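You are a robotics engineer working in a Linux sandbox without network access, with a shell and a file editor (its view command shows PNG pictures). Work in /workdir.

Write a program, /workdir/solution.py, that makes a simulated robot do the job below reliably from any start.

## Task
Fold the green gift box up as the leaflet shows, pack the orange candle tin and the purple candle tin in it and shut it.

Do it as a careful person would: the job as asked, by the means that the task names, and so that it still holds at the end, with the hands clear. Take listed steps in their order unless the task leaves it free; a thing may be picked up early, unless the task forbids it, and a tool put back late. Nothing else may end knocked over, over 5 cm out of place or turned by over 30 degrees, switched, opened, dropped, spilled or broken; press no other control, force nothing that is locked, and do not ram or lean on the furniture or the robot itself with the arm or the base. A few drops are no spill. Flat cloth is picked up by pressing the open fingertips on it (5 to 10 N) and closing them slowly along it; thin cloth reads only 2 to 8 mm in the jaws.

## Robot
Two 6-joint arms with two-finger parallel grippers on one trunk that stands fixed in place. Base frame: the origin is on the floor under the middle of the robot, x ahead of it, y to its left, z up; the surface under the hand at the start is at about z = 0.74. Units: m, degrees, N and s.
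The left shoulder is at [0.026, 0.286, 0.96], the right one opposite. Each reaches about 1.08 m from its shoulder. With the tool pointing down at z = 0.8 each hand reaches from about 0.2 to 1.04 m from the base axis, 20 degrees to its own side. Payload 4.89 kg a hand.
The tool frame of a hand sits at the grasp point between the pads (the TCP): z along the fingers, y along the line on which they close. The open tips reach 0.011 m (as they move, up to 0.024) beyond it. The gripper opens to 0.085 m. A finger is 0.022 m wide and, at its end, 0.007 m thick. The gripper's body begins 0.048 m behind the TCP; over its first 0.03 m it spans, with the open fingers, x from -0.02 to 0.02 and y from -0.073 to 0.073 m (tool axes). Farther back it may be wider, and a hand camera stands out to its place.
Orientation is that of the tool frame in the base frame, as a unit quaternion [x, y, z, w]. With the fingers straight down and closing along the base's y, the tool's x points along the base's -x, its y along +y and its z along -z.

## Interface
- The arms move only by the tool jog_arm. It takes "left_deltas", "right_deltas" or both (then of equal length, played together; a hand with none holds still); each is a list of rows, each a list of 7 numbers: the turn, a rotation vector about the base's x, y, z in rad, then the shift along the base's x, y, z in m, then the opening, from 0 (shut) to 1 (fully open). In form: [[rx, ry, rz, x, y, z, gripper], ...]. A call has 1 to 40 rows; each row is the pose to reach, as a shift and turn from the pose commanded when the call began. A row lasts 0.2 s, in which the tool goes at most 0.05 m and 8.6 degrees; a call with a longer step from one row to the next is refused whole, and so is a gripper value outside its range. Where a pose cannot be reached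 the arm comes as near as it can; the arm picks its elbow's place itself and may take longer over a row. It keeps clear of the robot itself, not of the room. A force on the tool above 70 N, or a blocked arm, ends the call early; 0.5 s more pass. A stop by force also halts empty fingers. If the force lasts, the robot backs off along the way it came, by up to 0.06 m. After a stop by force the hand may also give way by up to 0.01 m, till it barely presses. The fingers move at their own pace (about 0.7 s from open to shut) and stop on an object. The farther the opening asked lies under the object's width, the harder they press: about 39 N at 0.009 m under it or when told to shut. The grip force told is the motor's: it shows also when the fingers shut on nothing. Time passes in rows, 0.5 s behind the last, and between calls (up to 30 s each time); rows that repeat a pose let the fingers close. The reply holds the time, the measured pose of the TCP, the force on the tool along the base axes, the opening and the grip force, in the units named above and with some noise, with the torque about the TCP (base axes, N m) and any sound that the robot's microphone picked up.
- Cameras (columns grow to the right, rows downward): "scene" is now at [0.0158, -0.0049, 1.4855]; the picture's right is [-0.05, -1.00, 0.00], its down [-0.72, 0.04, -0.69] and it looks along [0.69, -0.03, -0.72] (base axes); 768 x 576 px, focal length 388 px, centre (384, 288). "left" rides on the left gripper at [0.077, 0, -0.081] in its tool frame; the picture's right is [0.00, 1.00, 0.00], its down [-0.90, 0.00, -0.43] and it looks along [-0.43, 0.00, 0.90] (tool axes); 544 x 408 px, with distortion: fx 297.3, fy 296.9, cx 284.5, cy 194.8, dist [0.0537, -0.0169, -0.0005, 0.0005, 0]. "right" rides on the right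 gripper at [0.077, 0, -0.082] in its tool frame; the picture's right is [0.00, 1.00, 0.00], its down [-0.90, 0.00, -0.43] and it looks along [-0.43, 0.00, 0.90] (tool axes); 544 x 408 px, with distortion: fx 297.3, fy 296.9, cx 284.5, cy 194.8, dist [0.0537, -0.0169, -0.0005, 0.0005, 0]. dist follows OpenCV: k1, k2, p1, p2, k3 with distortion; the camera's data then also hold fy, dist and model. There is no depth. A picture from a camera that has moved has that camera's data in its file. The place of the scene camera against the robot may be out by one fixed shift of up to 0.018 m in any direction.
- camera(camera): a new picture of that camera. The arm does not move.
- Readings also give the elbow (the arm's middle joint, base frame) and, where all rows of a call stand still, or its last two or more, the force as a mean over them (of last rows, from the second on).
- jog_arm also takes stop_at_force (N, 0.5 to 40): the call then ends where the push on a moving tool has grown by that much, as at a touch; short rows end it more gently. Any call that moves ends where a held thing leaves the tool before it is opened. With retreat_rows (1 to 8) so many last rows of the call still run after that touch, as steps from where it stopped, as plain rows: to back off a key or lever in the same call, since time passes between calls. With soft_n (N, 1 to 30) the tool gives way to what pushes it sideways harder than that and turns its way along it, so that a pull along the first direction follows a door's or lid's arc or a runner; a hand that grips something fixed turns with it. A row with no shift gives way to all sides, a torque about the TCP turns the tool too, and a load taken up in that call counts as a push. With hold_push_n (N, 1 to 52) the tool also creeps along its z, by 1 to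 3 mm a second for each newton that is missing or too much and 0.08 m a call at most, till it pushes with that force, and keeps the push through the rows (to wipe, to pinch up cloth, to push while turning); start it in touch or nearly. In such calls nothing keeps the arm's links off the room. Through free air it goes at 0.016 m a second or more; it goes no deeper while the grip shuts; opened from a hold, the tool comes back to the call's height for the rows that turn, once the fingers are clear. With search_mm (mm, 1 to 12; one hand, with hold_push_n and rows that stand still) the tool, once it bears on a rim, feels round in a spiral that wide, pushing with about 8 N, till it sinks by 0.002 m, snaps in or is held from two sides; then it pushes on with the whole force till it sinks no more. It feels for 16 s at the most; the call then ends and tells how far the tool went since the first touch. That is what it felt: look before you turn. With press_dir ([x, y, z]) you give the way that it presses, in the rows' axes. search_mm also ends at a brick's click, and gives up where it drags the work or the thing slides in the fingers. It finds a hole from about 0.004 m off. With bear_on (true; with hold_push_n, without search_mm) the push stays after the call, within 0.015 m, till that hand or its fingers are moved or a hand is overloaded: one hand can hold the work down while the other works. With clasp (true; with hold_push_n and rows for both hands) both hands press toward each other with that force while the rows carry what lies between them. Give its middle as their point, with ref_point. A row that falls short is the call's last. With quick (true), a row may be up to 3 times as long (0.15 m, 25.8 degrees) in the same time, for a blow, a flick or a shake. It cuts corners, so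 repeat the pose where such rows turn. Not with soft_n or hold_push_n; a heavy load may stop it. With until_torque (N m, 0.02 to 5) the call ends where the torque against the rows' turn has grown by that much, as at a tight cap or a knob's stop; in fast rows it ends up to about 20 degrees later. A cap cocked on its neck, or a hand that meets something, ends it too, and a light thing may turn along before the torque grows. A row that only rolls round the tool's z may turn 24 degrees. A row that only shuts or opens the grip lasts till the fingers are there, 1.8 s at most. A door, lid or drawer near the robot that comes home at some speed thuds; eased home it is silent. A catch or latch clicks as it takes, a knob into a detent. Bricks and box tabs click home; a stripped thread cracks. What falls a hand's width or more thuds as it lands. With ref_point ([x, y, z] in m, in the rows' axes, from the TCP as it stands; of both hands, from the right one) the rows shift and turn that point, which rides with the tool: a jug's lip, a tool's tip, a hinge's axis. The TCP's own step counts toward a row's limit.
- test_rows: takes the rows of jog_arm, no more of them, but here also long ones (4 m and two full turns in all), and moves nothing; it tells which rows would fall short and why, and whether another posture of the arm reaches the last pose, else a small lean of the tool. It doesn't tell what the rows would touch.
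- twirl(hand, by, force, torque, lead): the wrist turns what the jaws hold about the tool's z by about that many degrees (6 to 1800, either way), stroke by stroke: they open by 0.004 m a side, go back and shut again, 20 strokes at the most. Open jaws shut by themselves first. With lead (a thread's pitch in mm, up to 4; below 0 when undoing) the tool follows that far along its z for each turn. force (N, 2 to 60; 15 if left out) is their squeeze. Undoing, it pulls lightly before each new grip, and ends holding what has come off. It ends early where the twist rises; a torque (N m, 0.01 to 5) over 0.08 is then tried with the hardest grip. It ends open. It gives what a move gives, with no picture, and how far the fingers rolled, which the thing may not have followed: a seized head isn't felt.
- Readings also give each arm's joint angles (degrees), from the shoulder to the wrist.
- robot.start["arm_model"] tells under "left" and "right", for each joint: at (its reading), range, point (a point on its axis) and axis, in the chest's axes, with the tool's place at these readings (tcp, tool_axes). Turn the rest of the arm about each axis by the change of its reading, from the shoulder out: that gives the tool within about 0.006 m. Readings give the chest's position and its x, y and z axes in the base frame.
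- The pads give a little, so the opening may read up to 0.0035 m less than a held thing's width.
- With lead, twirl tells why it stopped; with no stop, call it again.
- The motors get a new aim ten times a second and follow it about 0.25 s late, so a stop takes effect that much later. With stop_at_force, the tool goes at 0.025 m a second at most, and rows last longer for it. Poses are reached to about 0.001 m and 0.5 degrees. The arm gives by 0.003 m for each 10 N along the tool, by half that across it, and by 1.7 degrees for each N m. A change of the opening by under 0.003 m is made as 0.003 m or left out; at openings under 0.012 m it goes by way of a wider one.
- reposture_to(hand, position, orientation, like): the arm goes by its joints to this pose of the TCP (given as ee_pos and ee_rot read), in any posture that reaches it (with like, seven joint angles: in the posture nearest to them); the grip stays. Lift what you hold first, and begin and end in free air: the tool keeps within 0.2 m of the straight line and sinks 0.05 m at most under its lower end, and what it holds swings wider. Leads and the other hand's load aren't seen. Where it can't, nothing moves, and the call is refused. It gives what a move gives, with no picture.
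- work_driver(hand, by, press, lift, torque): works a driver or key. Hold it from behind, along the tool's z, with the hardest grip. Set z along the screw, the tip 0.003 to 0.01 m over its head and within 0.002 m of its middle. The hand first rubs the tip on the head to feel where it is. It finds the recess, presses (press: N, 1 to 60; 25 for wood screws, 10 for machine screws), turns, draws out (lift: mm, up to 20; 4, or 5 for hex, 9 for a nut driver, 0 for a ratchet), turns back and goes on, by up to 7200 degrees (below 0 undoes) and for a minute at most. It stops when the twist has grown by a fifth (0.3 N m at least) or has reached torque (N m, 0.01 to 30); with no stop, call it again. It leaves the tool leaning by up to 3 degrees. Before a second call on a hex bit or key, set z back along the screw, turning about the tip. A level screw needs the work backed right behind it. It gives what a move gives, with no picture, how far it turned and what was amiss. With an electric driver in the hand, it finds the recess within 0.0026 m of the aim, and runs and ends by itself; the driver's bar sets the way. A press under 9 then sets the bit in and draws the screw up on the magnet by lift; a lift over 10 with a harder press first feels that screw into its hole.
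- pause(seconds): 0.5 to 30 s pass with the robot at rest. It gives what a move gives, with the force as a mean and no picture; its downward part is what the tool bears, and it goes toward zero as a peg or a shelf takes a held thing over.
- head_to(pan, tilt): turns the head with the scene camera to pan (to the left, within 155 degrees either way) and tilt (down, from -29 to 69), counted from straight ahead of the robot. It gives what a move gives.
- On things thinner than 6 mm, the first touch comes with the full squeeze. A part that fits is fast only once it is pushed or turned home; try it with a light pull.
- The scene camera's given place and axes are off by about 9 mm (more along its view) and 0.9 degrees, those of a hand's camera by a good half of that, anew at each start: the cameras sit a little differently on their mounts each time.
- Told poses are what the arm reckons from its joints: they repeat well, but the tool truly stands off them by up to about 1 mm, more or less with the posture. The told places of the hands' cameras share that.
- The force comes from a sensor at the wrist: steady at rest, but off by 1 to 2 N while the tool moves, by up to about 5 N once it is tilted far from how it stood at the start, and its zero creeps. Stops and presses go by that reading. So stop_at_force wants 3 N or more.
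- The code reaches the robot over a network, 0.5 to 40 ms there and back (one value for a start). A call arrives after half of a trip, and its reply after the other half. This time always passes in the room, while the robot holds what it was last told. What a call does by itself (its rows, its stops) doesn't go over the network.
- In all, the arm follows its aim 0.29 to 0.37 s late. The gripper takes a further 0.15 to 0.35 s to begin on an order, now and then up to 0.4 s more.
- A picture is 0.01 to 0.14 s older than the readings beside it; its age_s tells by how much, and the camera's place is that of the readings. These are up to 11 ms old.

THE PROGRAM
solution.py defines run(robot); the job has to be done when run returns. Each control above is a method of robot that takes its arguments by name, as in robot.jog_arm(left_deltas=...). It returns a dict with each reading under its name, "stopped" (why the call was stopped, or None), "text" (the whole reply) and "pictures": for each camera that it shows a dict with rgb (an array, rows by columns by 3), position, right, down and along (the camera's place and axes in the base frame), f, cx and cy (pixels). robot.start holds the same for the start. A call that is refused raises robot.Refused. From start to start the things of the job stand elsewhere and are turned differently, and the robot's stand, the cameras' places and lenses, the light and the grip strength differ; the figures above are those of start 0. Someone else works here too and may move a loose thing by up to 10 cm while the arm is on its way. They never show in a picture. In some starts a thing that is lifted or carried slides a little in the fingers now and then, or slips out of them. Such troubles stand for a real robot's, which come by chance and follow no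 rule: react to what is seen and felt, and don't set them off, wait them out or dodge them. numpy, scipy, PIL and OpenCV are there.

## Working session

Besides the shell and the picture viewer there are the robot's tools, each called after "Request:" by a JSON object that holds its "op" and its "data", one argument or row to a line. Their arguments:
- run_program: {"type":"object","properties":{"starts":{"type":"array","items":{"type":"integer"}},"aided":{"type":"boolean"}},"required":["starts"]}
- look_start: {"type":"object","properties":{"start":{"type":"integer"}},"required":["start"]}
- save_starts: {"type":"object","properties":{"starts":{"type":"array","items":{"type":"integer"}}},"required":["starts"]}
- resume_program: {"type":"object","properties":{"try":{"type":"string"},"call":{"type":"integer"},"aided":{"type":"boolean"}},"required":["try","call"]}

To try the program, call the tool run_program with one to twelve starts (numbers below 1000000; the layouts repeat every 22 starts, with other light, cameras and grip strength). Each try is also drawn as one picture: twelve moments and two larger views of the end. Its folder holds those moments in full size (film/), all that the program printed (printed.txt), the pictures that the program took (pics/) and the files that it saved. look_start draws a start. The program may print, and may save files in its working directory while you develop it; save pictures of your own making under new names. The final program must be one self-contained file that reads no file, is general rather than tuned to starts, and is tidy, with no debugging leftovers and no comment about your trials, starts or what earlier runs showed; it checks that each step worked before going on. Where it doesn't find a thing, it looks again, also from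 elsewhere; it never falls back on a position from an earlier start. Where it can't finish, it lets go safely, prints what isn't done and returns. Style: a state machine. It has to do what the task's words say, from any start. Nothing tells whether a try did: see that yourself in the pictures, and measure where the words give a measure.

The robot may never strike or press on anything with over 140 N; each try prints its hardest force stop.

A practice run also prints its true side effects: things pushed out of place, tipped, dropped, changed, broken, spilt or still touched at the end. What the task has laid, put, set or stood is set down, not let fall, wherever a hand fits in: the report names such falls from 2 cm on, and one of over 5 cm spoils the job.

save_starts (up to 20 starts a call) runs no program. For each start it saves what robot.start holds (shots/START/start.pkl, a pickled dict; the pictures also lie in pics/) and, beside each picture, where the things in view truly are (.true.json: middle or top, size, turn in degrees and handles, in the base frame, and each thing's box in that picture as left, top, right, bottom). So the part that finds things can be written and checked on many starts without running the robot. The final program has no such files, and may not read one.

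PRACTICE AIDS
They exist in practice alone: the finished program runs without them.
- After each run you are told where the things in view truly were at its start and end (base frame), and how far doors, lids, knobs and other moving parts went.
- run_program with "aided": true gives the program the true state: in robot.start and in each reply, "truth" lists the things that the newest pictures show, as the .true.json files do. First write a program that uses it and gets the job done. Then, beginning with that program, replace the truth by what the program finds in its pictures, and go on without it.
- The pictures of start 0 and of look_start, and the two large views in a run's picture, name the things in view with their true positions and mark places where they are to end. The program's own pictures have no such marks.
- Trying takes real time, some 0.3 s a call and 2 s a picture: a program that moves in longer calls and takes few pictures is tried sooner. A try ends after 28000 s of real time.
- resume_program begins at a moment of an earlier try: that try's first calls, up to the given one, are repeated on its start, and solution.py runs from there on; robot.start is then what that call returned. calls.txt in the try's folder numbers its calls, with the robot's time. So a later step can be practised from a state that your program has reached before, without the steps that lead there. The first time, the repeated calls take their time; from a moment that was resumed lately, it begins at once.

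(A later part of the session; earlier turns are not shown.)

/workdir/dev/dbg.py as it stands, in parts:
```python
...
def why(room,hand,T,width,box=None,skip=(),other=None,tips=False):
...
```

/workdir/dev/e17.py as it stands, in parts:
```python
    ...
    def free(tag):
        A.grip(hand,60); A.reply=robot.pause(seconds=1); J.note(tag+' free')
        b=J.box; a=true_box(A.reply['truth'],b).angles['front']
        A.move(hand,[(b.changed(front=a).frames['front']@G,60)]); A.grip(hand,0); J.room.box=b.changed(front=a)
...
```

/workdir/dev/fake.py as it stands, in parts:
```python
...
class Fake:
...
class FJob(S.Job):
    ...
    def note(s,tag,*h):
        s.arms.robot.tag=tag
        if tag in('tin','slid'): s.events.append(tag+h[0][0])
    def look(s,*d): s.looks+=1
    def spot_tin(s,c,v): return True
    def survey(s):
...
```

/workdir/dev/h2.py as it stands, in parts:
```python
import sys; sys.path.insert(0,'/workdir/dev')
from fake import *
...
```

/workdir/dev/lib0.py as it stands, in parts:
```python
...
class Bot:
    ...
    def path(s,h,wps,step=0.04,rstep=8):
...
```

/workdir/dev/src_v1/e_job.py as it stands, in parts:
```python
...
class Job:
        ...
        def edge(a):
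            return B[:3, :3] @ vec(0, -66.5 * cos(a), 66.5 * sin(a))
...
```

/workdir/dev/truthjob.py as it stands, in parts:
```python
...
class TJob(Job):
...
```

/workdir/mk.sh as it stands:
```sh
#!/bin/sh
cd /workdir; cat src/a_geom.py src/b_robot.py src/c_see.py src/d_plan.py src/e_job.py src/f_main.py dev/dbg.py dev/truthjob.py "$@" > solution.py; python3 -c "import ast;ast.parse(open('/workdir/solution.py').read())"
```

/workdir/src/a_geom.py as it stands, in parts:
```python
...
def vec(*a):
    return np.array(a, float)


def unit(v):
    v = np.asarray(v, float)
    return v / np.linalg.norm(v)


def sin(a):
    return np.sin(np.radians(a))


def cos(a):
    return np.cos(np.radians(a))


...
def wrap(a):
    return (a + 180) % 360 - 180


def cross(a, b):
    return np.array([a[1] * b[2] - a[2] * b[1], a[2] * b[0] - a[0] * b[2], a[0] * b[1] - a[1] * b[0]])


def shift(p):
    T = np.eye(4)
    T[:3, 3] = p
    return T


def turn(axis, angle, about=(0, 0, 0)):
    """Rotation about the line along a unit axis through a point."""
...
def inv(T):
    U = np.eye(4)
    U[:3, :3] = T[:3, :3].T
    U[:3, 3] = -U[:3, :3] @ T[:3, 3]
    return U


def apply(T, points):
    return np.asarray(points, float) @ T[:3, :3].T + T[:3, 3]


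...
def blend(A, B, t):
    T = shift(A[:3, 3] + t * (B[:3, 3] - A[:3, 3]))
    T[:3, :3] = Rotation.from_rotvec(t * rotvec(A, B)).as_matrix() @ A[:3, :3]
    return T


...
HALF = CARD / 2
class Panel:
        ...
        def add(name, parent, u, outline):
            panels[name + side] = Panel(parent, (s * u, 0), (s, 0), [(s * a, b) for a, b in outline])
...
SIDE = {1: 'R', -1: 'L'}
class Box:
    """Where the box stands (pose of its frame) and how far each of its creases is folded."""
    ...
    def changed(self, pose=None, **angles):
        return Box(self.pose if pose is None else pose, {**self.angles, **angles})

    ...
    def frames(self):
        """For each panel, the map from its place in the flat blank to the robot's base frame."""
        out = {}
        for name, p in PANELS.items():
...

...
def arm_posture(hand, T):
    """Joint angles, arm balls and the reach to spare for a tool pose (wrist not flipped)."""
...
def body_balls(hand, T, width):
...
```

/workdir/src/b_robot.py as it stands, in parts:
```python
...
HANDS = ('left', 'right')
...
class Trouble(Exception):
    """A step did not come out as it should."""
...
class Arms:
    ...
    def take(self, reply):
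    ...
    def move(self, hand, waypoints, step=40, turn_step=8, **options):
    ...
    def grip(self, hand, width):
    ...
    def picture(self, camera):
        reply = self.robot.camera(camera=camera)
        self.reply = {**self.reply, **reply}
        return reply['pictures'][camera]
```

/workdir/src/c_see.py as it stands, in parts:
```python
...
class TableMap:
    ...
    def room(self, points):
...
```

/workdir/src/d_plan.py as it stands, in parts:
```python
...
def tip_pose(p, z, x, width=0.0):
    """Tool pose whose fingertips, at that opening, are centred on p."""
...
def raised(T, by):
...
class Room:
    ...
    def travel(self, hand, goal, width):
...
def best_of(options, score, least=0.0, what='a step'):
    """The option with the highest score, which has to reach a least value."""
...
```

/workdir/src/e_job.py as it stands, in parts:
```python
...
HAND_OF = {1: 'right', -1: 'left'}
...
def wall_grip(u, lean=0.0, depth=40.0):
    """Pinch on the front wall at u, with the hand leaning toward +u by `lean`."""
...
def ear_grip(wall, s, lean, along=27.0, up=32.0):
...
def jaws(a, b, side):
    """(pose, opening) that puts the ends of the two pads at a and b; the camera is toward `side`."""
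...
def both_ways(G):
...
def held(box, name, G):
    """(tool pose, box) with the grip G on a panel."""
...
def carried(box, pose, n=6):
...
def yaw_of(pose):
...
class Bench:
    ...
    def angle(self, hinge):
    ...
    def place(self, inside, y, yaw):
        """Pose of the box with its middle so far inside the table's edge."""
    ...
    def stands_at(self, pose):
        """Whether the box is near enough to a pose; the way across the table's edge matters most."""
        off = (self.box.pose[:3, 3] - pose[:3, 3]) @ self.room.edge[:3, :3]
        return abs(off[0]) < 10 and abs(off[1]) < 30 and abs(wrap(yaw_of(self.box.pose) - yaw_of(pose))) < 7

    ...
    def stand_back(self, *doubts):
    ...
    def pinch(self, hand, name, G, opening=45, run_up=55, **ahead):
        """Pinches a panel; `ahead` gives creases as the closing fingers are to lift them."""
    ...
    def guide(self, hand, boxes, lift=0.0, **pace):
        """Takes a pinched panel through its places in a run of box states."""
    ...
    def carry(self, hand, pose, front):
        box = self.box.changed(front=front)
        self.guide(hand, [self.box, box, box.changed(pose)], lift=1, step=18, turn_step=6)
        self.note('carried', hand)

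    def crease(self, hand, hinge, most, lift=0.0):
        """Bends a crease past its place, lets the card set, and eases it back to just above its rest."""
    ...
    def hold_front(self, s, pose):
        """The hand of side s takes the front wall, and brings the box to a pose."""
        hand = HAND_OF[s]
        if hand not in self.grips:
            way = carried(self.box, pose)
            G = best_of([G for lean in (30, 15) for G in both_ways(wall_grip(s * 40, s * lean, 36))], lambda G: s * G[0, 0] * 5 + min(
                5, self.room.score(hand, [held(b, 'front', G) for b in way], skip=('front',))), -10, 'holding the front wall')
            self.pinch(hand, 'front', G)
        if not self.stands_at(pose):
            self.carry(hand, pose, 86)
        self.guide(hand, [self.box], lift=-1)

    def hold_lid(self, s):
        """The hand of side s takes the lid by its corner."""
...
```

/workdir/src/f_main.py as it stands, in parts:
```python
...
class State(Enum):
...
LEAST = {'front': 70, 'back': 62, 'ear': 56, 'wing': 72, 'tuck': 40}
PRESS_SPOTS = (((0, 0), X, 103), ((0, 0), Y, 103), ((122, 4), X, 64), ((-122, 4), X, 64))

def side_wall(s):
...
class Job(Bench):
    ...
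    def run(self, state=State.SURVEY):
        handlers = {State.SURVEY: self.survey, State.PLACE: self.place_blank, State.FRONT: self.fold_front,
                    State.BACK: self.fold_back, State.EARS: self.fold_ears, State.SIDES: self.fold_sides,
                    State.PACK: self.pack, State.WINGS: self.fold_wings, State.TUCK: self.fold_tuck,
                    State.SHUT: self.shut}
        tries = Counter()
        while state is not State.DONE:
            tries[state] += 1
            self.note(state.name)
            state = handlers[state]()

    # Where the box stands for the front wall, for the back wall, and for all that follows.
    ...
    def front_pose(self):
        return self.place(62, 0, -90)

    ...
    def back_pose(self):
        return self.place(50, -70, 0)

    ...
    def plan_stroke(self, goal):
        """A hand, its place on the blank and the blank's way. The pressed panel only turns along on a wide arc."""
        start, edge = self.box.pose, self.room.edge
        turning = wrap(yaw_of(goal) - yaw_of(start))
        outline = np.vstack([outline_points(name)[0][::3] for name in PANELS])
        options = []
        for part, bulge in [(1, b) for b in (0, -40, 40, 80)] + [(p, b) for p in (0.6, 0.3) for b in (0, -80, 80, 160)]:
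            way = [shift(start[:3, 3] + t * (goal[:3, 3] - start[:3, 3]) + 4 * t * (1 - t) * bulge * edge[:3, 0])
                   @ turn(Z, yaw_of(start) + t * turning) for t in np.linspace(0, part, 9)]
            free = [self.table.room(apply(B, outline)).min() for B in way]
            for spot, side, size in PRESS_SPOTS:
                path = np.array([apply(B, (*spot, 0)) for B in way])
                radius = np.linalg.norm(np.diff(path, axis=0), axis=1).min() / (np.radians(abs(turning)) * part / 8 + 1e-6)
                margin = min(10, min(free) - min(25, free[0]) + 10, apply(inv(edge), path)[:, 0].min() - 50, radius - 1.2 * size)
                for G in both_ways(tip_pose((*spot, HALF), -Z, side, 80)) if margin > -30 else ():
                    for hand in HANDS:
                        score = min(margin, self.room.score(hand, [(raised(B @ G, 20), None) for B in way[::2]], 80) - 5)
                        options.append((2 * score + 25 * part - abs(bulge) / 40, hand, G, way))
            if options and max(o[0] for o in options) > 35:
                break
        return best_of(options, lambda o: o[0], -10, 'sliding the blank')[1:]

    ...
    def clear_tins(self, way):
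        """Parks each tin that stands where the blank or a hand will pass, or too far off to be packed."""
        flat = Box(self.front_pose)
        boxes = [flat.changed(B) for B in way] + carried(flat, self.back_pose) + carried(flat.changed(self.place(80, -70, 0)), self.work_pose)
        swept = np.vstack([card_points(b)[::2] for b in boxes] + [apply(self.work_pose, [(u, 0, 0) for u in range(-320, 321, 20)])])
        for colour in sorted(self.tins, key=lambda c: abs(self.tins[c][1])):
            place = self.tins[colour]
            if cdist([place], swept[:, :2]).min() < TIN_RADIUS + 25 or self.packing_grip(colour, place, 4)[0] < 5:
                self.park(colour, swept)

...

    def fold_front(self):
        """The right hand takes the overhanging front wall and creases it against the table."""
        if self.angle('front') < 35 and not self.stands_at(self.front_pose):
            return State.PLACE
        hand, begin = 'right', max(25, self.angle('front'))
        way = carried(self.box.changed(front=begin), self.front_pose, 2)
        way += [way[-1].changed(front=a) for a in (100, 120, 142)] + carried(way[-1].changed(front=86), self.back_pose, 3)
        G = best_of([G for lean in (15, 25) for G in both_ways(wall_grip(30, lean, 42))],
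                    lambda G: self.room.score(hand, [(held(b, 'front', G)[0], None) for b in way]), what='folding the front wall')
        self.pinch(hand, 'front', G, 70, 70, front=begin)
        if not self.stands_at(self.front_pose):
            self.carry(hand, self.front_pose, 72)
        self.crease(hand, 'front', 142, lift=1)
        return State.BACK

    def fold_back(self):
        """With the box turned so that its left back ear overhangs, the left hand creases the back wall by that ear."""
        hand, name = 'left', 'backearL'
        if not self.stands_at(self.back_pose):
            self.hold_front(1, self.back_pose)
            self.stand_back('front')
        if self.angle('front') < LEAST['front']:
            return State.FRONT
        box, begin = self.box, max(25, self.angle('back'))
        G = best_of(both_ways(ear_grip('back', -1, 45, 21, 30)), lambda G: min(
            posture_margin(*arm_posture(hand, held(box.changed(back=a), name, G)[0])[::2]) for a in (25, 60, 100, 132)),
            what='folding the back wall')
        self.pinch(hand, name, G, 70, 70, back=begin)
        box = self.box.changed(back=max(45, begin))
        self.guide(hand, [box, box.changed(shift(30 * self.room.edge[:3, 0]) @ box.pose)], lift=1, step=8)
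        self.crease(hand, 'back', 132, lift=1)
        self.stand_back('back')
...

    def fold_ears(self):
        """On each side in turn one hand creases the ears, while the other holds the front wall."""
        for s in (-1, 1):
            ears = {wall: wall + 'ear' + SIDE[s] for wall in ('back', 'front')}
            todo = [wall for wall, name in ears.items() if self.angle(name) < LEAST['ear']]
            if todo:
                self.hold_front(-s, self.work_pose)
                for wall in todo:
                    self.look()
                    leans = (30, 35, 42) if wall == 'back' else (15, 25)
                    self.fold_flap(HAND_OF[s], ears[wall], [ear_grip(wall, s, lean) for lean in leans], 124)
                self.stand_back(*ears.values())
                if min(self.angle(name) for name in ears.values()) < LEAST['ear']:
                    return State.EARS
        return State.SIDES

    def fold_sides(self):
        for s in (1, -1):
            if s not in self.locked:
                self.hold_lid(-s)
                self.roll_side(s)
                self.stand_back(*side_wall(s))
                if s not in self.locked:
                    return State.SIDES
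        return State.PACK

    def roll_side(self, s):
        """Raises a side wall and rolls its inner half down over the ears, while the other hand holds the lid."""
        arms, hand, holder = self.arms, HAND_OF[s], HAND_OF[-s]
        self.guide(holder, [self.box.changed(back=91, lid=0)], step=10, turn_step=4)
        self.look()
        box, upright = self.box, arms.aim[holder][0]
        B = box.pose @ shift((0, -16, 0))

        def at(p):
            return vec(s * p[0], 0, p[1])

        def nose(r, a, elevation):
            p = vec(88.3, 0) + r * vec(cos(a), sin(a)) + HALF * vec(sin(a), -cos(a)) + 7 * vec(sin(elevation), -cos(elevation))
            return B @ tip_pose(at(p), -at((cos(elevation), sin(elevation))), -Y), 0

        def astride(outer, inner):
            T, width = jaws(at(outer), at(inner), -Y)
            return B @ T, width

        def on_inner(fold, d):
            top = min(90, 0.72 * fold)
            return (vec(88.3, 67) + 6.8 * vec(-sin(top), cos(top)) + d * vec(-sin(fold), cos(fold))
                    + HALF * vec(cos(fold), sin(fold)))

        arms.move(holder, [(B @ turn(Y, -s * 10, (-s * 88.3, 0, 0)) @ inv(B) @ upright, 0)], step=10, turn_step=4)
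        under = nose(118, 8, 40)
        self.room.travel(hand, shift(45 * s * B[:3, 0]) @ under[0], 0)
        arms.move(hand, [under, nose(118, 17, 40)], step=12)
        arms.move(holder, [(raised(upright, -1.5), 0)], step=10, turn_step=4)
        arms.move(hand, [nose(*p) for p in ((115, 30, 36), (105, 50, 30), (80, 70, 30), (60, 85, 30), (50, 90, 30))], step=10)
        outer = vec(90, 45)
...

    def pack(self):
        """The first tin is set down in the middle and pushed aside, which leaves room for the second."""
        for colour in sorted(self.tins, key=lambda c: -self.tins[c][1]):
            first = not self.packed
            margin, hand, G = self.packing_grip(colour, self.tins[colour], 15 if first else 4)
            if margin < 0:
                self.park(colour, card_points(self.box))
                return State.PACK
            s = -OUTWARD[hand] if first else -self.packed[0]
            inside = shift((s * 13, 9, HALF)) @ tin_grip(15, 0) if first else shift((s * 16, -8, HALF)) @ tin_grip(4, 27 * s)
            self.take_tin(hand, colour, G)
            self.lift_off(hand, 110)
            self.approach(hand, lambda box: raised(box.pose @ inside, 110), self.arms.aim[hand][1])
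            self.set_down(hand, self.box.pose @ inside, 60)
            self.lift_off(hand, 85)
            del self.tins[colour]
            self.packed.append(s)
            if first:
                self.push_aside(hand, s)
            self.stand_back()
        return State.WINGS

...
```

```bash
cd /workdir; python3 - <<'E'
p='src/f_main.py'; s=open(p).read()
def rep(a,b):
    global s
    assert a in s, a
    s=s.replace(a,b)
rep("return self.place(62, 0, -90)","return self.place(52, 0, -90)")
rep("return self.place(50, -70, 0)","return self.place(95, -55, 35)")
rep("""                margin = min(10, min(free) - min(25, free[0]) + 10, apply(inv(edge), path)[:, 0].min() - 50, radius - 1.2 * size)
                for G in both_ways(tip_pose((*spot, HALF), -Z, side, 80)) if margin > -30 else ():
                    for hand in HANDS:
                        score = min(margin, self.room.score(hand, [(raised(B @ G, 20), None) for B in way[::2]], 80) - 5)
                        options.append((2 * score + 25 * part - abs(bulge) / 40, hand, G, way))
            if options and max(o[0] for o in options) > 35:
""","""                tips = np.vstack([apply(inv(edge) @ B, vec(*spot, 0) + 44 * cross(Z, side) * vec(1, -1)[:, None]) for B in way])
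                margin = min(10, min(free) - min(25, free[0]) + 10, tips[:, 0].min() - 15, radius - 1.2 * size)
                across = abs(unit(path[-1] - path[0]) @ way[4][:3, :3] @ side)
                for G in both_ways(tip_pose((*spot, HALF), -Z, side, 80)) if margin > -30 else ():
                    for hand in HANDS:
                        score = min(margin, self.room.score(hand, [(raised(B @ G, 20), None) for B in way[::2]], 80) - 5)
                        options.append((2 * score + 25 * part + 3 * across - abs(bulge) / 40, hand, G, way))
            if options and max(o[0] for o in options) > 35:
""")
rep("carried(flat.changed(self.place(80, -70, 0)), self.work_pose)","carried(flat.changed(self.back_pose), self.work_pose)")
a=s.index("    def fold_front(self):"); b=s.index("    def fold_ears(self):")
s=s[:a]+'''    def fold_front(self):
        """The left hand takes the overhanging front wall and creases it against the table."""
        if self.angle('front') < 35 and not self.stands_at(self.front_pose):
            return State.PLACE
        hand, begin, pose = 'left', max(12, self.angle('front')), blend(self.front_pose, self.back_pose, 0.3)
        way = carried(self.box.changed(front=begin), pose, 3)
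        way += [way[-1].changed(front=a) for a in (100, 125, 148)] + carried(way[-1].changed(front=88), self.back_pose, 4)
        G = best_of(both_ways(wall_grip(-30, 0, 42)), lambda G: self.room.score(hand, [(held(b, 'front', G)[0], None) for b in way]),
                    what='folding the front wall')
        self.pinch(hand, 'front', G, 50, 70, front=begin)
        self.carry(hand, pose, 72)
        self.crease(hand, 'front', 148, lift=2)
        return State.BACK

    def fold_back(self):
        """With the box turned so that its left back ear overhangs, the left hand creases the back wall by that ear."""
        hand, name = 'left', 'backearL'
        if not self.stands_at(self.back_pose):
            self.hold_front(-1, self.back_pose)
            self.stand_back('front')
        if self.angle('front') < LEAST['front']:
            return State.FRONT
        box, begin = self.box, max(12, self.angle('back'))
        G = best_of(both_ways(ear_grip('back', -1, 47, 21, 30)), lambda G: self.room.score(
            hand, [(held(box.changed(back=a), name, G)[0], None) for a in (begin, 60, 100, 135)]), -5, 'folding the back wall')
        self.pinch(hand, name, G, 50, 70, back=begin)
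        self.crease(hand, 'back', 135, lift=1)
        self.stand_back('back')
        return State.EARS if self.angle('back') > LEAST['back'] else State.BACK

'''+s[b:]
rep("for lean in leans], 124)","for lean in leans], 140)")
a=s.index("    def fold_sides(self):"); b=s.index("    def pack(self):")
s=s[:a]+'''    def fold_sides(self):
        """One hand holds the back wall upright by the lid while the other rolls a side wall over the ears."""
        for s in (1, -1):
            if s not in self.locked:
                self.hold_lid(-s)
                self.guide(HAND_OF[-s], [self.box.changed(back=92, lid=0)], step=10, turn_step=4)
                self.look()
                outer, top, inner = (self.angle(name) for name in side_wall(s))
                clicks = self.arms.clicks
                if outer < 80 or top + inner < 160:
                    self.raise_side(s, outer, rolled=top + inner > 30)
                    self.roll_side(s)
                else:
                    T, width = self.astride(s, (97, 27), (67, 27))
                    self.room.travel(HAND_OF[s], raised(T, 70), width)
                    self.arms.move(HAND_OF[s], [(T, width)], step=10)
                self.lock_side(s)
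                self.stand_back(*side_wall(s))
                if self.arms.clicks == clicks or self.angle('outer' + SIDE[s]) < 80:
                    return State.SIDES
                self.locked.add(s)
        return State.PACK

    def beside(self, s, point, direction):
        """Pose of the shut fingertips at a point (out, up) of the plane in which side wall s is rolled."""
        return self.box.pose @ tip_pose((s * point[0], ROLL_PLANE, point[1]), (s * direction[0], 0, direction[1]), -Y)

    def astride(self, s, outer, inner):
        """(pose, opening) with the ends of the two pads at these points of that plane."""
        T, width = jaws(*(vec(s * p[0], ROLL_PLANE, p[1]) for p in (outer, inner)), -Y)
        return self.box.pose @ T, width

    def raise_side(self, s, outer, rolled):
        """Noses a side wall up. The other hand tips the box to let the fingers under a wall that lies flat."""
        arms, hand, holder, B = self.arms, HAND_OF[s], HAND_OF[-s], self.box.pose
        upright = arms.aim[holder][0]

        def nose(r, a, elevation=30):
            p = vec(88.3, 0) + r * vec(cos(a), sin(a)) + HALF * vec(sin(a), -cos(a)) + 7 * vec(sin(elevation), -cos(elevation))
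            return self.beside(s, p, -vec(cos(elevation), sin(elevation))), 0
        if rolled:
            way = [nose(50, a) for a in np.linspace(max(22, outer - 12), 90, 6)]
        else:
            arms.move(holder, [(B @ turn(Y, -s * 10, (-s * 88.3, 0, 0)) @ inv(B) @ upright, 0)], step=10, turn_step=4)
            way = [nose(118, 8, 40), nose(118, 17, 40), nose(115, 30, 36), nose(105, 50), nose(80, 70), nose(60, 85), nose(50, 90)]
        self.room.travel(hand, shift(45 * s * B[:3, 0]) @ way[0][0], 0)
        arms.move(hand, way[:2], step=12)
        arms.move(holder, [(raised(upright, -1.5), 0)], step=10, turn_step=4)
        arms.move(hand, way[2:], step=10)
        self.note('up', hand)

    def roll_side(self, s):
        """One finger stays behind the outer wall while the other goes over it and rolls the inner wall down."""
        def on_inner(fold, d):
            top = min(90, 0.72 * fold)
            return (vec(88.3, 67) + 6.8 * vec(-sin(top), cos(top)) + d * vec(-sin(fold), cos(fold))
                    + HALF * vec(cos(fold), sin(fold)))
        way = [((90, 45), vec(90, 45) + w * vec(-sin(30), cos(30))) for w in (20, 45, 71)]
        way += [((90, z), on_inner(fold, 45)) for fold, z in ((67, 45), (90, 45), (112, 42))]
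        way += [((90, on_inner(fold, 43)[1]), on_inner(fold, 43)) for fold in (135, 150)]
        self.arms.move(HAND_OF[s], [self.astride(s, *pads) for pads in way for _ in range(3)], step=8, turn_step=6)
        self.note('150', HAND_OF[s])

    def lock_side(self, s):
        """Squeezes the double wall shut and presses on its top, so that the tabs click into the base."""
        arms, hand = self.arms, HAND_OF[s]
        arms.move(hand, [self.astride(s, (90, z), (90 - w, z)) for w, z in ((24, 28), (19, 28), (14, 27), (10, 27)) for _ in range(4)])
        arms.grip(hand, 3)
        self.note('squeezed', hand)
        T = arms.aim[hand][0]
        arms.move(hand, [(raised(T, -4), 3)], step=1)
        self.note('sunk', hand)
        self.room.box = self.box.changed(**dict.fromkeys(side_wall(s) + ['frontear' + SIDE[s], 'backear' + SIDE[s]], 90))
        arms.grip(hand, 24)
        over = self.beside(s, (84.5, 80), (0, -1))
        arms.move(hand, [(raised(over, 8), 24)], step=20)
        arms.grip(hand, 0)
        arms.move(hand, [(raised(over, -26), 0)], step=3, stop_at_force=22)
        self.note('pressed', hand)
        arms.move(hand, [(raised(over, 20), 0)])

'''+s[b:]
rep("PRESS_SPOTS =","ROLL_PLANE = -14.0\nPRESS_SPOTS =")
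open(p,'w').write(s)
p='src/e_job.py'; s=open(p).read()
rep("return abs(off[0]) < 10 and abs(off[1]) < 30 and abs(wrap(yaw_of(self.box.pose) - yaw_of(pose))) < 7","return abs(off[0]) < 15 and abs(off[1]) < 30 and abs(wrap(yaw_of(self.box.pose) - yaw_of(pose))) < 7")
rep("self.guide(hand, [self.box, box, box.changed(pose)], lift=1, step=18, turn_step=6)","self.guide(hand, [self.box, box, box.changed(pose)], lift=2, step=18, turn_step=6)")
rep("self.carry(hand, pose, 86)","self.carry(hand, pose, 88)")
open(p,'w').write(s)
p='src/b_robot.py'; s=open(p).read()
rep("""        self.reply = {**self.reply, **reply}
""","""        self.take({**self.reply, **reply})
""")
open(p,'w').write(s)
E
cat > dev/r_truth.py <<'E'
def run(robot):
    J=TJob(robot)
    try: J.run()
    except Trouble as e:
        import traceback; print('TROUBLE',e,[x.name for x in traceback.extract_tb(e.__traceback__)][1:]); rep(J.arms,'end','lr',J.box.pose)
E
python3 - <<'E'
p='/workdir/src/f_main.py'; s=open(p).read()
s=s.replace("""            tries[state] += 1
""","""            tries[state] += 1
            if tries[state] > 3:
                raise Trouble('too many tries')
""")
open(p,'w').write(s)
E
./mk.sh dev/r_truth.py; python3 dev/fake.py 10 2 5 0 7 9 16 | cut -c1-200
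```

```text
10 TROUBLE no room for folding the front wall (-6) ['fold_front', 'best_of'] edge 575 -0.2 tinl [921 158]->[901 253] slidl
2 TROUBLE no room for folding the front wall (-6) ['fold_front', 'best_of'] edge 577 -0.1 tinr [ 706 -179]->[ 736 -285] slidl slidr slidl slidl
5 TROUBLE no room for folding the front wall (-6) ['fold_front', 'best_of'] edge 626 -0.1 tinr [ 984 -430]->[ 949 -405] slidl
0 TROUBLE no room for folding the front wall (-6) ['fold_front', 'best_of'] edge 576 0.2 tinl [816 269]->[825 285] slidl
7 TROUBLE no room for folding the front wall (-6) ['fold_front', 'best_of'] edge 577 -0.1 tinl [741 274]->[737 314] slidr
9 TROUBLE no room for folding the front wall (-6) ['fold_front', 'best_of'] edge 627 -0.2 tinr [ 968 -136]->[ 950 -196] slidl
16 TROUBLE no room for folding the front wall (-6) ['fold_front', 'best_of'] edge 575 -0.0 slidr slidl slidl slidl
```

```bash
cd /workdir; python3 - <<'E'
p='src/f_main.py'; s=open(p).read()
s=s.replace("way = carried(self.box.changed(front=begin), pose, 3)","way = [self.box.changed(front=begin)] + carried(self.box.changed(front=72), pose, 3)")
open(p,'w').write(s)
E
./mk.sh dev/r_truth.py; python3 dev/fake.py 10 2 5 0 7 9 16 1 3 4 6 8 11 13 19| cut -c1-200
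```

```text
10 TROUBLE no room for folding the backearL (-7) ['fold_ears', 'fold_flap', 'best_of'] edge 575 -0.2 tinl [921 158]->[901 253] slidl
2 TROUBLE no room for folding the backearL (-7) ['fold_ears', 'fold_flap', 'best_of'] edge 577 -0.1 tinr [ 706 -179]->[ 736 -285] slidl slidr slidl slidl
5 TROUBLE no room for folding the backearL (-33) ['fold_ears', 'fold_flap', 'best_of'] edge 626 -0.1 tinr [ 984 -430]->[ 949 -405] slidl
0 TROUBLE no room for folding the backearL (-7) ['fold_ears', 'fold_flap', 'best_of'] edge 576 0.2 tinl [816 269]->[825 285] slidl
7 TROUBLE no room for folding the backearL (-7) ['fold_ears', 'fold_flap', 'best_of'] edge 577 -0.1 tinl [741 274]->[737 314] slidr
9 TROUBLE no room for folding the backearL (-33) ['fold_ears', 'fold_flap', 'best_of'] edge 627 -0.2 tinr [ 968 -136]->[ 950 -196] slidl
16 TROUBLE no room for folding the backearL (-7) ['fold_ears', 'fold_flap', 'best_of'] edge 575 -0.0 slidr slidl slidl slidl
1 TROUBLE no room for folding the backearL (-7) ['fold_ears', 'fold_flap', 'best_of'] edge 577 0.1 tinr [ 661 -201]->[ 737 -284] slidl
3 TROUBLE no room for folding the backearL (-7) ['fold_ears', 'fold_flap', 'best_of'] edge 577 0.1 tinr [ 892 -168]->[ 901 -194] slidl
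4 TROUBLE no room for folding the backearL (-7) ['fold_ears', 'fold_flap', 'best_of'] edge 577 0.0 slidl
6 TROUBLE no room for folding the backearL (-7) ['fold_ears', 'fold_flap', 'best_of'] edge 576 -0.2 tinl [765 252]->[796 299] slidl
8 TROUBLE no room for folding the backearL (-7) ['fold_ears', 'fold_flap', 'best_of'] edge 576 -0.0 tinr [ 905 -120]->[ 901 -195] slidr
11 TROUBLE no room for folding the backearL (-7) ['fold_ears', 'fold_flap', 'best_of'] edge 576 0.1 tinr [982 -11]->[ 901 -194] slidl
13 TROUBLE no room for folding the backearL (-33) ['fold_ears', 'fold_flap', 'best_of'] edge 625 -0.0 tinl [781 218]->[785 314] tinr [1014 -314]->[ 950 -315] slidl
19 TROUBLE no room for folding the backearL (-33) ['fold_ears', 'fold_flap', 'best_of'] edge 627 -0.1 tinr [ 736 -313]->[ 771 -330] tinl [730 323]->[772 329] slidl
```

```bash
cd /workdir; python3 - <<'E'
p='src/f_main.py'; s=open(p).read()
s=s.replace("""                    leans = (30, 35, 42) if wall == 'back' else (15, 25)
""","""                    leans, most = ((30, 35, 42), 124) if wall == 'back' else ((15, 25), 140)
""").replace("for lean in leans], 140)","for lean in leans], most)")
open(p,'w').write(s)
p='dev/fake.py'; s=open(p).read()
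s=s.replace("    def look(s,*d): s.looks+=1","    def look(s,*d): s.looks+=1\n    def crease(s,h,n,most,**k): s.events.append(f'{n}{most:.0f}'); super().crease(h,n,most,**k)")
open(p,'w').write(s)
E
./mk.sh dev/r_truth.py; python3 dev/fake.py 10 2 5 0 7 9 16 | cut -c1-260
```

```text
10 ok 223 1618 34 3.1 (-20, 'right', 'EARS') edge 575 -0.2 tinl [921 158]->[901 253] slidl front148 back135 backearL106 frontearL140 backearR112 frontearR140 tinl tinr wingL142 wingR142 tuck98
2 ok 249 1843 40 3.6 (-22, 'right', 'EARS') edge 577 -0.1 tinr [ 706 -179]->[ 736 -285] slidl slidr slidl slidl front148 back135 backearL106 frontearL140 backearR112 frontearR140 tinl tinr wingL142 wingR142 tuck98
5 TROUBLE no room for folding the backearL (-11) ['fold_ears', 'fold_flap', 'best_of'] edge 626 -0.1 tinr [ 984 -430]->[ 949 -405] slidl front148 back135
0 ok 223 1599 34 2.9 (-22, 'right', 'EARS') edge 576 0.2 tinl [816 269]->[825 285] slidl front148 back135 backearL106 frontearL140 backearR112 frontearR140 tinl tinr wingL142 wingR142 tuck98
7 ok 223 1607 34 3.0 (-21, 'right', 'EARS') edge 577 -0.1 tinl [741 274]->[737 314] slidr front148 back135 backearL106 frontearL140 backearR112 frontearR140 tinl tinr wingL142 wingR142 tuck98
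9 TROUBLE no room for folding the backearL (-11) ['fold_ears', 'fold_flap', 'best_of'] edge 627 -0.2 tinr [ 968 -136]->[ 950 -196] slidl front148 back135
16 ok 241 1782 40 3.3 (-21, 'right', 'EARS') edge 575 -0.0 slidr slidl slidl slidl front148 back135 backearL106 frontearL140 backearR112 frontearR140 tinl tinr wingL142 wingR142 tuck98
```

```bash
cd /workdir; cat > dev/h3.py <<'E'
import sys; sys.path.insert(0,'/workdir/dev')
from fake import *
from fake import S
globals().update({k:v for k,v in S.__dict__.items() if not k.startswith('__')})
for i in (10,5):
    J=FJob(Fake(i)); J.survey(); J.room.things=np.zeros((0,4)); R=J.room
    print('edge',J.room.edge[0,3])
    for hand in HANDS:
      for u,lean in ((40,30),(40,15),(30,0),(-30,0),(-40,-15),(-40,-30)):
        for fl,G in enumerate(both_ways(wall_grip(u,lean,36))):
          way=carried(Box(J.back_pose,dict(front=88,back=70)),J.work_pose,5)
          if i==10: print(hand,u,lean,fl,[round(R.score(hand,[held(b,'front',G)],skip=('front',))) for b in way],[round(arm_posture(hand,held(b,'front',G)[0])[0][5]) for b in way[::5]])
    for back in (62,72,85):
      b=Box(J.work_pose,dict(front=88,back=back)); s=-1; hand='left'; n='backearL'
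      other=body_balls('right',b.frames['front']@wall_grip(40,30,36),3)
      for lean in (30,42,55):
        for fl,G in enumerate(both_ways(ear_grip('back',s,lean))[:2]):
          if fl==0 or back==72: print(back,lean,fl,[round(R.score(hand,[held(b.changed(**{n:a}),n,G)],skip=(n,),other=other)) for a in (0,45,90,100,112,124)], why(R,hand,held(b.changed(**{n:118}),n,G)[0],3,b.changed(**{n:118}),(n,),other)[:110])
E
python3 dev/h3.py
```

```text
edge 575.4880710285885
left 40 30 0 [7, -28, -40, -19, 7, 7] [-129, 132]
left 40 30 1 [7, -28, -40, -19, 7, 7] [51, -48]
left 40 15 0 [18, 18, 9, 3, 18, 18] [-122, 125]
left 40 15 1 [18, 18, 18, 18, 18, 18] [58, -55]
left 30 0 0 [38, 34, 10, 4, 30, 38] [-117, 119]
left 30 0 1 [38, 38, 38, 38, 38, 38] [63, -61]
left -30 0 0 [38, 37, 12, 5, 33, 38] [-113, 114]
left -30 0 1 [38, 38, 38, 38, 38, 38] [67, -66]
left -40 -15 0 [18, 18, 13, 6, 18, 18] [-109, 108]
left -40 -15 1 [18, 18, 18, 18, 18, 18] [71, -72]
left -40 -30 0 [7, 7, 7, 7, 7, 7] [-106, 103]
left -40 -30 1 [7, 7, 7, 7, 7, 7] [74, -77]
right 40 30 0 [7, -2, 7, 7, 7, 7] [165, -77]
right 40 30 1 [7, 7, 7, 7, 7, 7] [-15, 103]
right 40 15 0 [12, -1, 18, 18, 18, 18] [163, -72]
right 40 15 1 [18, 18, 18, 18, 18, 18] [-17, 108]
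right 30 0 0 [14, 1, 26, 38, 38, 38] [161, -66]
right 30 0 1 [38, 38, 38, 38, 38, 38] [-19, 114]
right -30 0 0 [16, 1, 29, 38, 38, 38] [159, -61]
right -30 0 1 [38, 38, 38, 38, 38, 38] [-21, 119]
right -40 -15 0 [17, 2, 18, 18, 18, 18] [158, -55]
right -40 -15 1 [18, 18, 18, 18, 18, 18] [-22, 125]
right -40 -30 0 [7, 3, 7, 7, 7, 7] [158, -47]
right -40 -30 1 [7, 7, 7, 7, 7, 7] [-22, 133]
62 30 0 [2, 2, -3, -6, -9, -13] post 42 q=[  22   49   70  113  102 -133] table 74 lid -9 tuck -11 wingL -2 other 71
62 42 0 [11, 17, 13, 23, 19, 13] post 43 q=[  25   47   78  126  111 -132] table 69  other 50
62 55 0 [19, 22, 13, 23, 28, 1] post 41 q=[  28   47   85  142  121 -133] table 63  other 21
72 30 0 [2, 2, -3, -6, -9, -13] post 44 q=[  24   45   81  129  106 -131] table 70 lid -9 tuck -11 wingL -2 other 55
72 30 1 [1, 14, 29, 27, 23, 15] post 56 q=[ 24  45  81 129 106  49] table 70  other 36
72 42 0 [11, 17, 13, 24, 19, 13] post 44 q=[  27   45   87  142  115 -131] table 64  other 36
72 42 1 [15, 25, 37, 34, 26, 7] post 47 q=[ 27  45  87 142 115  49] table 64  other 29
72 55 0 [18, 22, 12, 22, 18, -16] post 36 q=[  30   48   91  157  126 -132] table 57  other 9
72 55 1 [12, 35, 25, 21, 9, -16] post 36 q=[ 30  48  91 157 126  48] table 57 front 1 other 9
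85 30 0 [2, 2, -3, -6, -9, -13] post 45 q=[  26   43   92  149  112 -130] table 62 lid -9 tuck -11 wingL -2 other 45
85 42 0 [11, 17, 13, 24, 19, 1] post 40 q=[  29   46   95  162  122 -130] table 55  other 22
85 55 0 [18, 19, 10, 10, 6, -17] post 29 q=[  32   51   96  177  133 -133] table 46 front -0 other 10
edge 625.7889637227771
62 30 0 [2, 2, -3, -6, -9, -13] post 41 q=[  21   53   62  109  102 -134] table 74 lid -9 tuck -11 wingL -2 other 71
62 42 0 [11, 17, 12, 22, 19, 13] post 42 q=[  24   51   71  123  111 -133] table 69  other 50
62 55 0 [19, 22, 12, 21, 28, 1] post 41 q=[  27   50   79  139  121 -134] table 63  other 21
72 30 0 [2, 2, -3, -6, -9, -13] post 43 q=[  22   49   74  126  106 -132] table 70 lid -9 tuck -11 wingL -2 other 55
72 30 1 [1, 14, 29, 27, 23, 15] post 56 q=[ 22  49  74 126 106  48] table 70  other 36
72 42 0 [11, 17, 12, 23, 19, 13] post 43 q=[  25   48   80  139  115 -132] table 64  other 36
72 42 1 [15, 25, 37, 34, 26, 7] post 47 q=[ 25  48  80 139 115  48] table 64  other 29
72 55 0 [18, 22, 11, 21, 18, -16] post 36 q=[  29   50   85  155  126 -134] table 57  other 9
72 55 1 [12, 35, 25, 21, 9, -16] post 36 q=[ 29  50  85 155 126  46] table 57 front 1 other 9
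85 30 0 [2, 2, -3, -6, -9, -13] post 44 q=[  24   46   86  147  111 -131] table 62 lid -9 tuck -11 wingL -2 other 45
85 42 0 [11, 17, 12, 22, 19, 1] post 41 q=[  28   49   89  160  121 -132] table 55  other 22
85 55 0 [17, 19, 10, 10, 6, -17] post 30 q=[  31   54   91  176  132 -135] table 46 front -0 other 10
```

```bash
cd /workdir; python3 - <<'E'
p='src/e_job.py'; s=open(p).read()
def rep(a,b):
    global s
    assert a in s, a
    s=s.replace(a,b)
rep('''        """The hand of side s takes the front wall, and brings the box to a pose."""
        hand = HAND_OF[s]
''','''        """The hand of side s takes the front wall. The left hand, whose wrist allows it, first brings the box to a pose."""
        hand = HAND_OF[s]
        if hand == 'right' and not self.stands_at(pose):
            self.hold_front(-1, pose)
            self.stand_back()
''')
open(p,'w').write(s)
p='src/f_main.py'; s=open(p).read()
rep("""        for s in (-1, 1):
            ears = {""","""        for s in (1, -1):
            ears = {""")
open(p,'w').write(s)
E
./mk.sh dev/r_truth.py; python3 dev/fake.py 10 2 5 0 7 9 16 | cut -c1-260
```

```text
10 ok 223 1620 34 3.5 (12, 'right', 'pinch') edge 575 -0.2 tinl [921 158]->[901 253] slidl front148 back135 backearR112 frontearR140 backearL112 frontearL140 tinl tinr wingL142 wingR142 tuck98
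2 ok 249 1845 40 4.2 (12, 'right', 'pinch') edge 577 -0.1 tinr [ 706 -179]->[ 736 -285] slidl slidr slidl slidl front148 back135 backearR112 frontearR140 backearL112 frontearL140 tinl tinr wingL142 wingR142 tuck98
5 ok 223 1627 34 3.6 (12, 'right', 'pinch') edge 626 -0.1 tinr [ 984 -430]->[ 949 -405] slidl front148 back135 backearR112 frontearR140 backearL112 frontearL140 tinl tinr wingL142 wingR142 tuck104
0 ok 223 1601 34 3.5 (12, 'right', 'pinch') edge 576 0.2 tinl [816 269]->[825 285] slidl front148 back135 backearR112 frontearR140 backearL112 frontearL140 tinl tinr wingL142 wingR142 tuck98
7 ok 223 1609 34 3.5 (12, 'right', 'pinch') edge 577 -0.1 tinl [741 274]->[737 314] slidr front148 back135 backearR112 frontearR140 backearL112 frontearL140 tinl tinr wingL142 wingR142 tuck98
9 ok 223 1636 34 3.5 (6, 'right', 'tin') edge 627 -0.2 tinr [ 968 -136]->[ 950 -196] slidl front148 back135 backearR112 frontearR140 backearL112 frontearL140 tinl tinr wingL142 wingR142 tuck104
16 ok 241 1784 40 3.8 (12, 'right', 'pinch') edge 575 -0.0 slidr slidl slidl slidl front148 back135 backearR112 frontearR140 backearL112 frontearL140 tinl tinr wingL142 wingR142 tuck98
```

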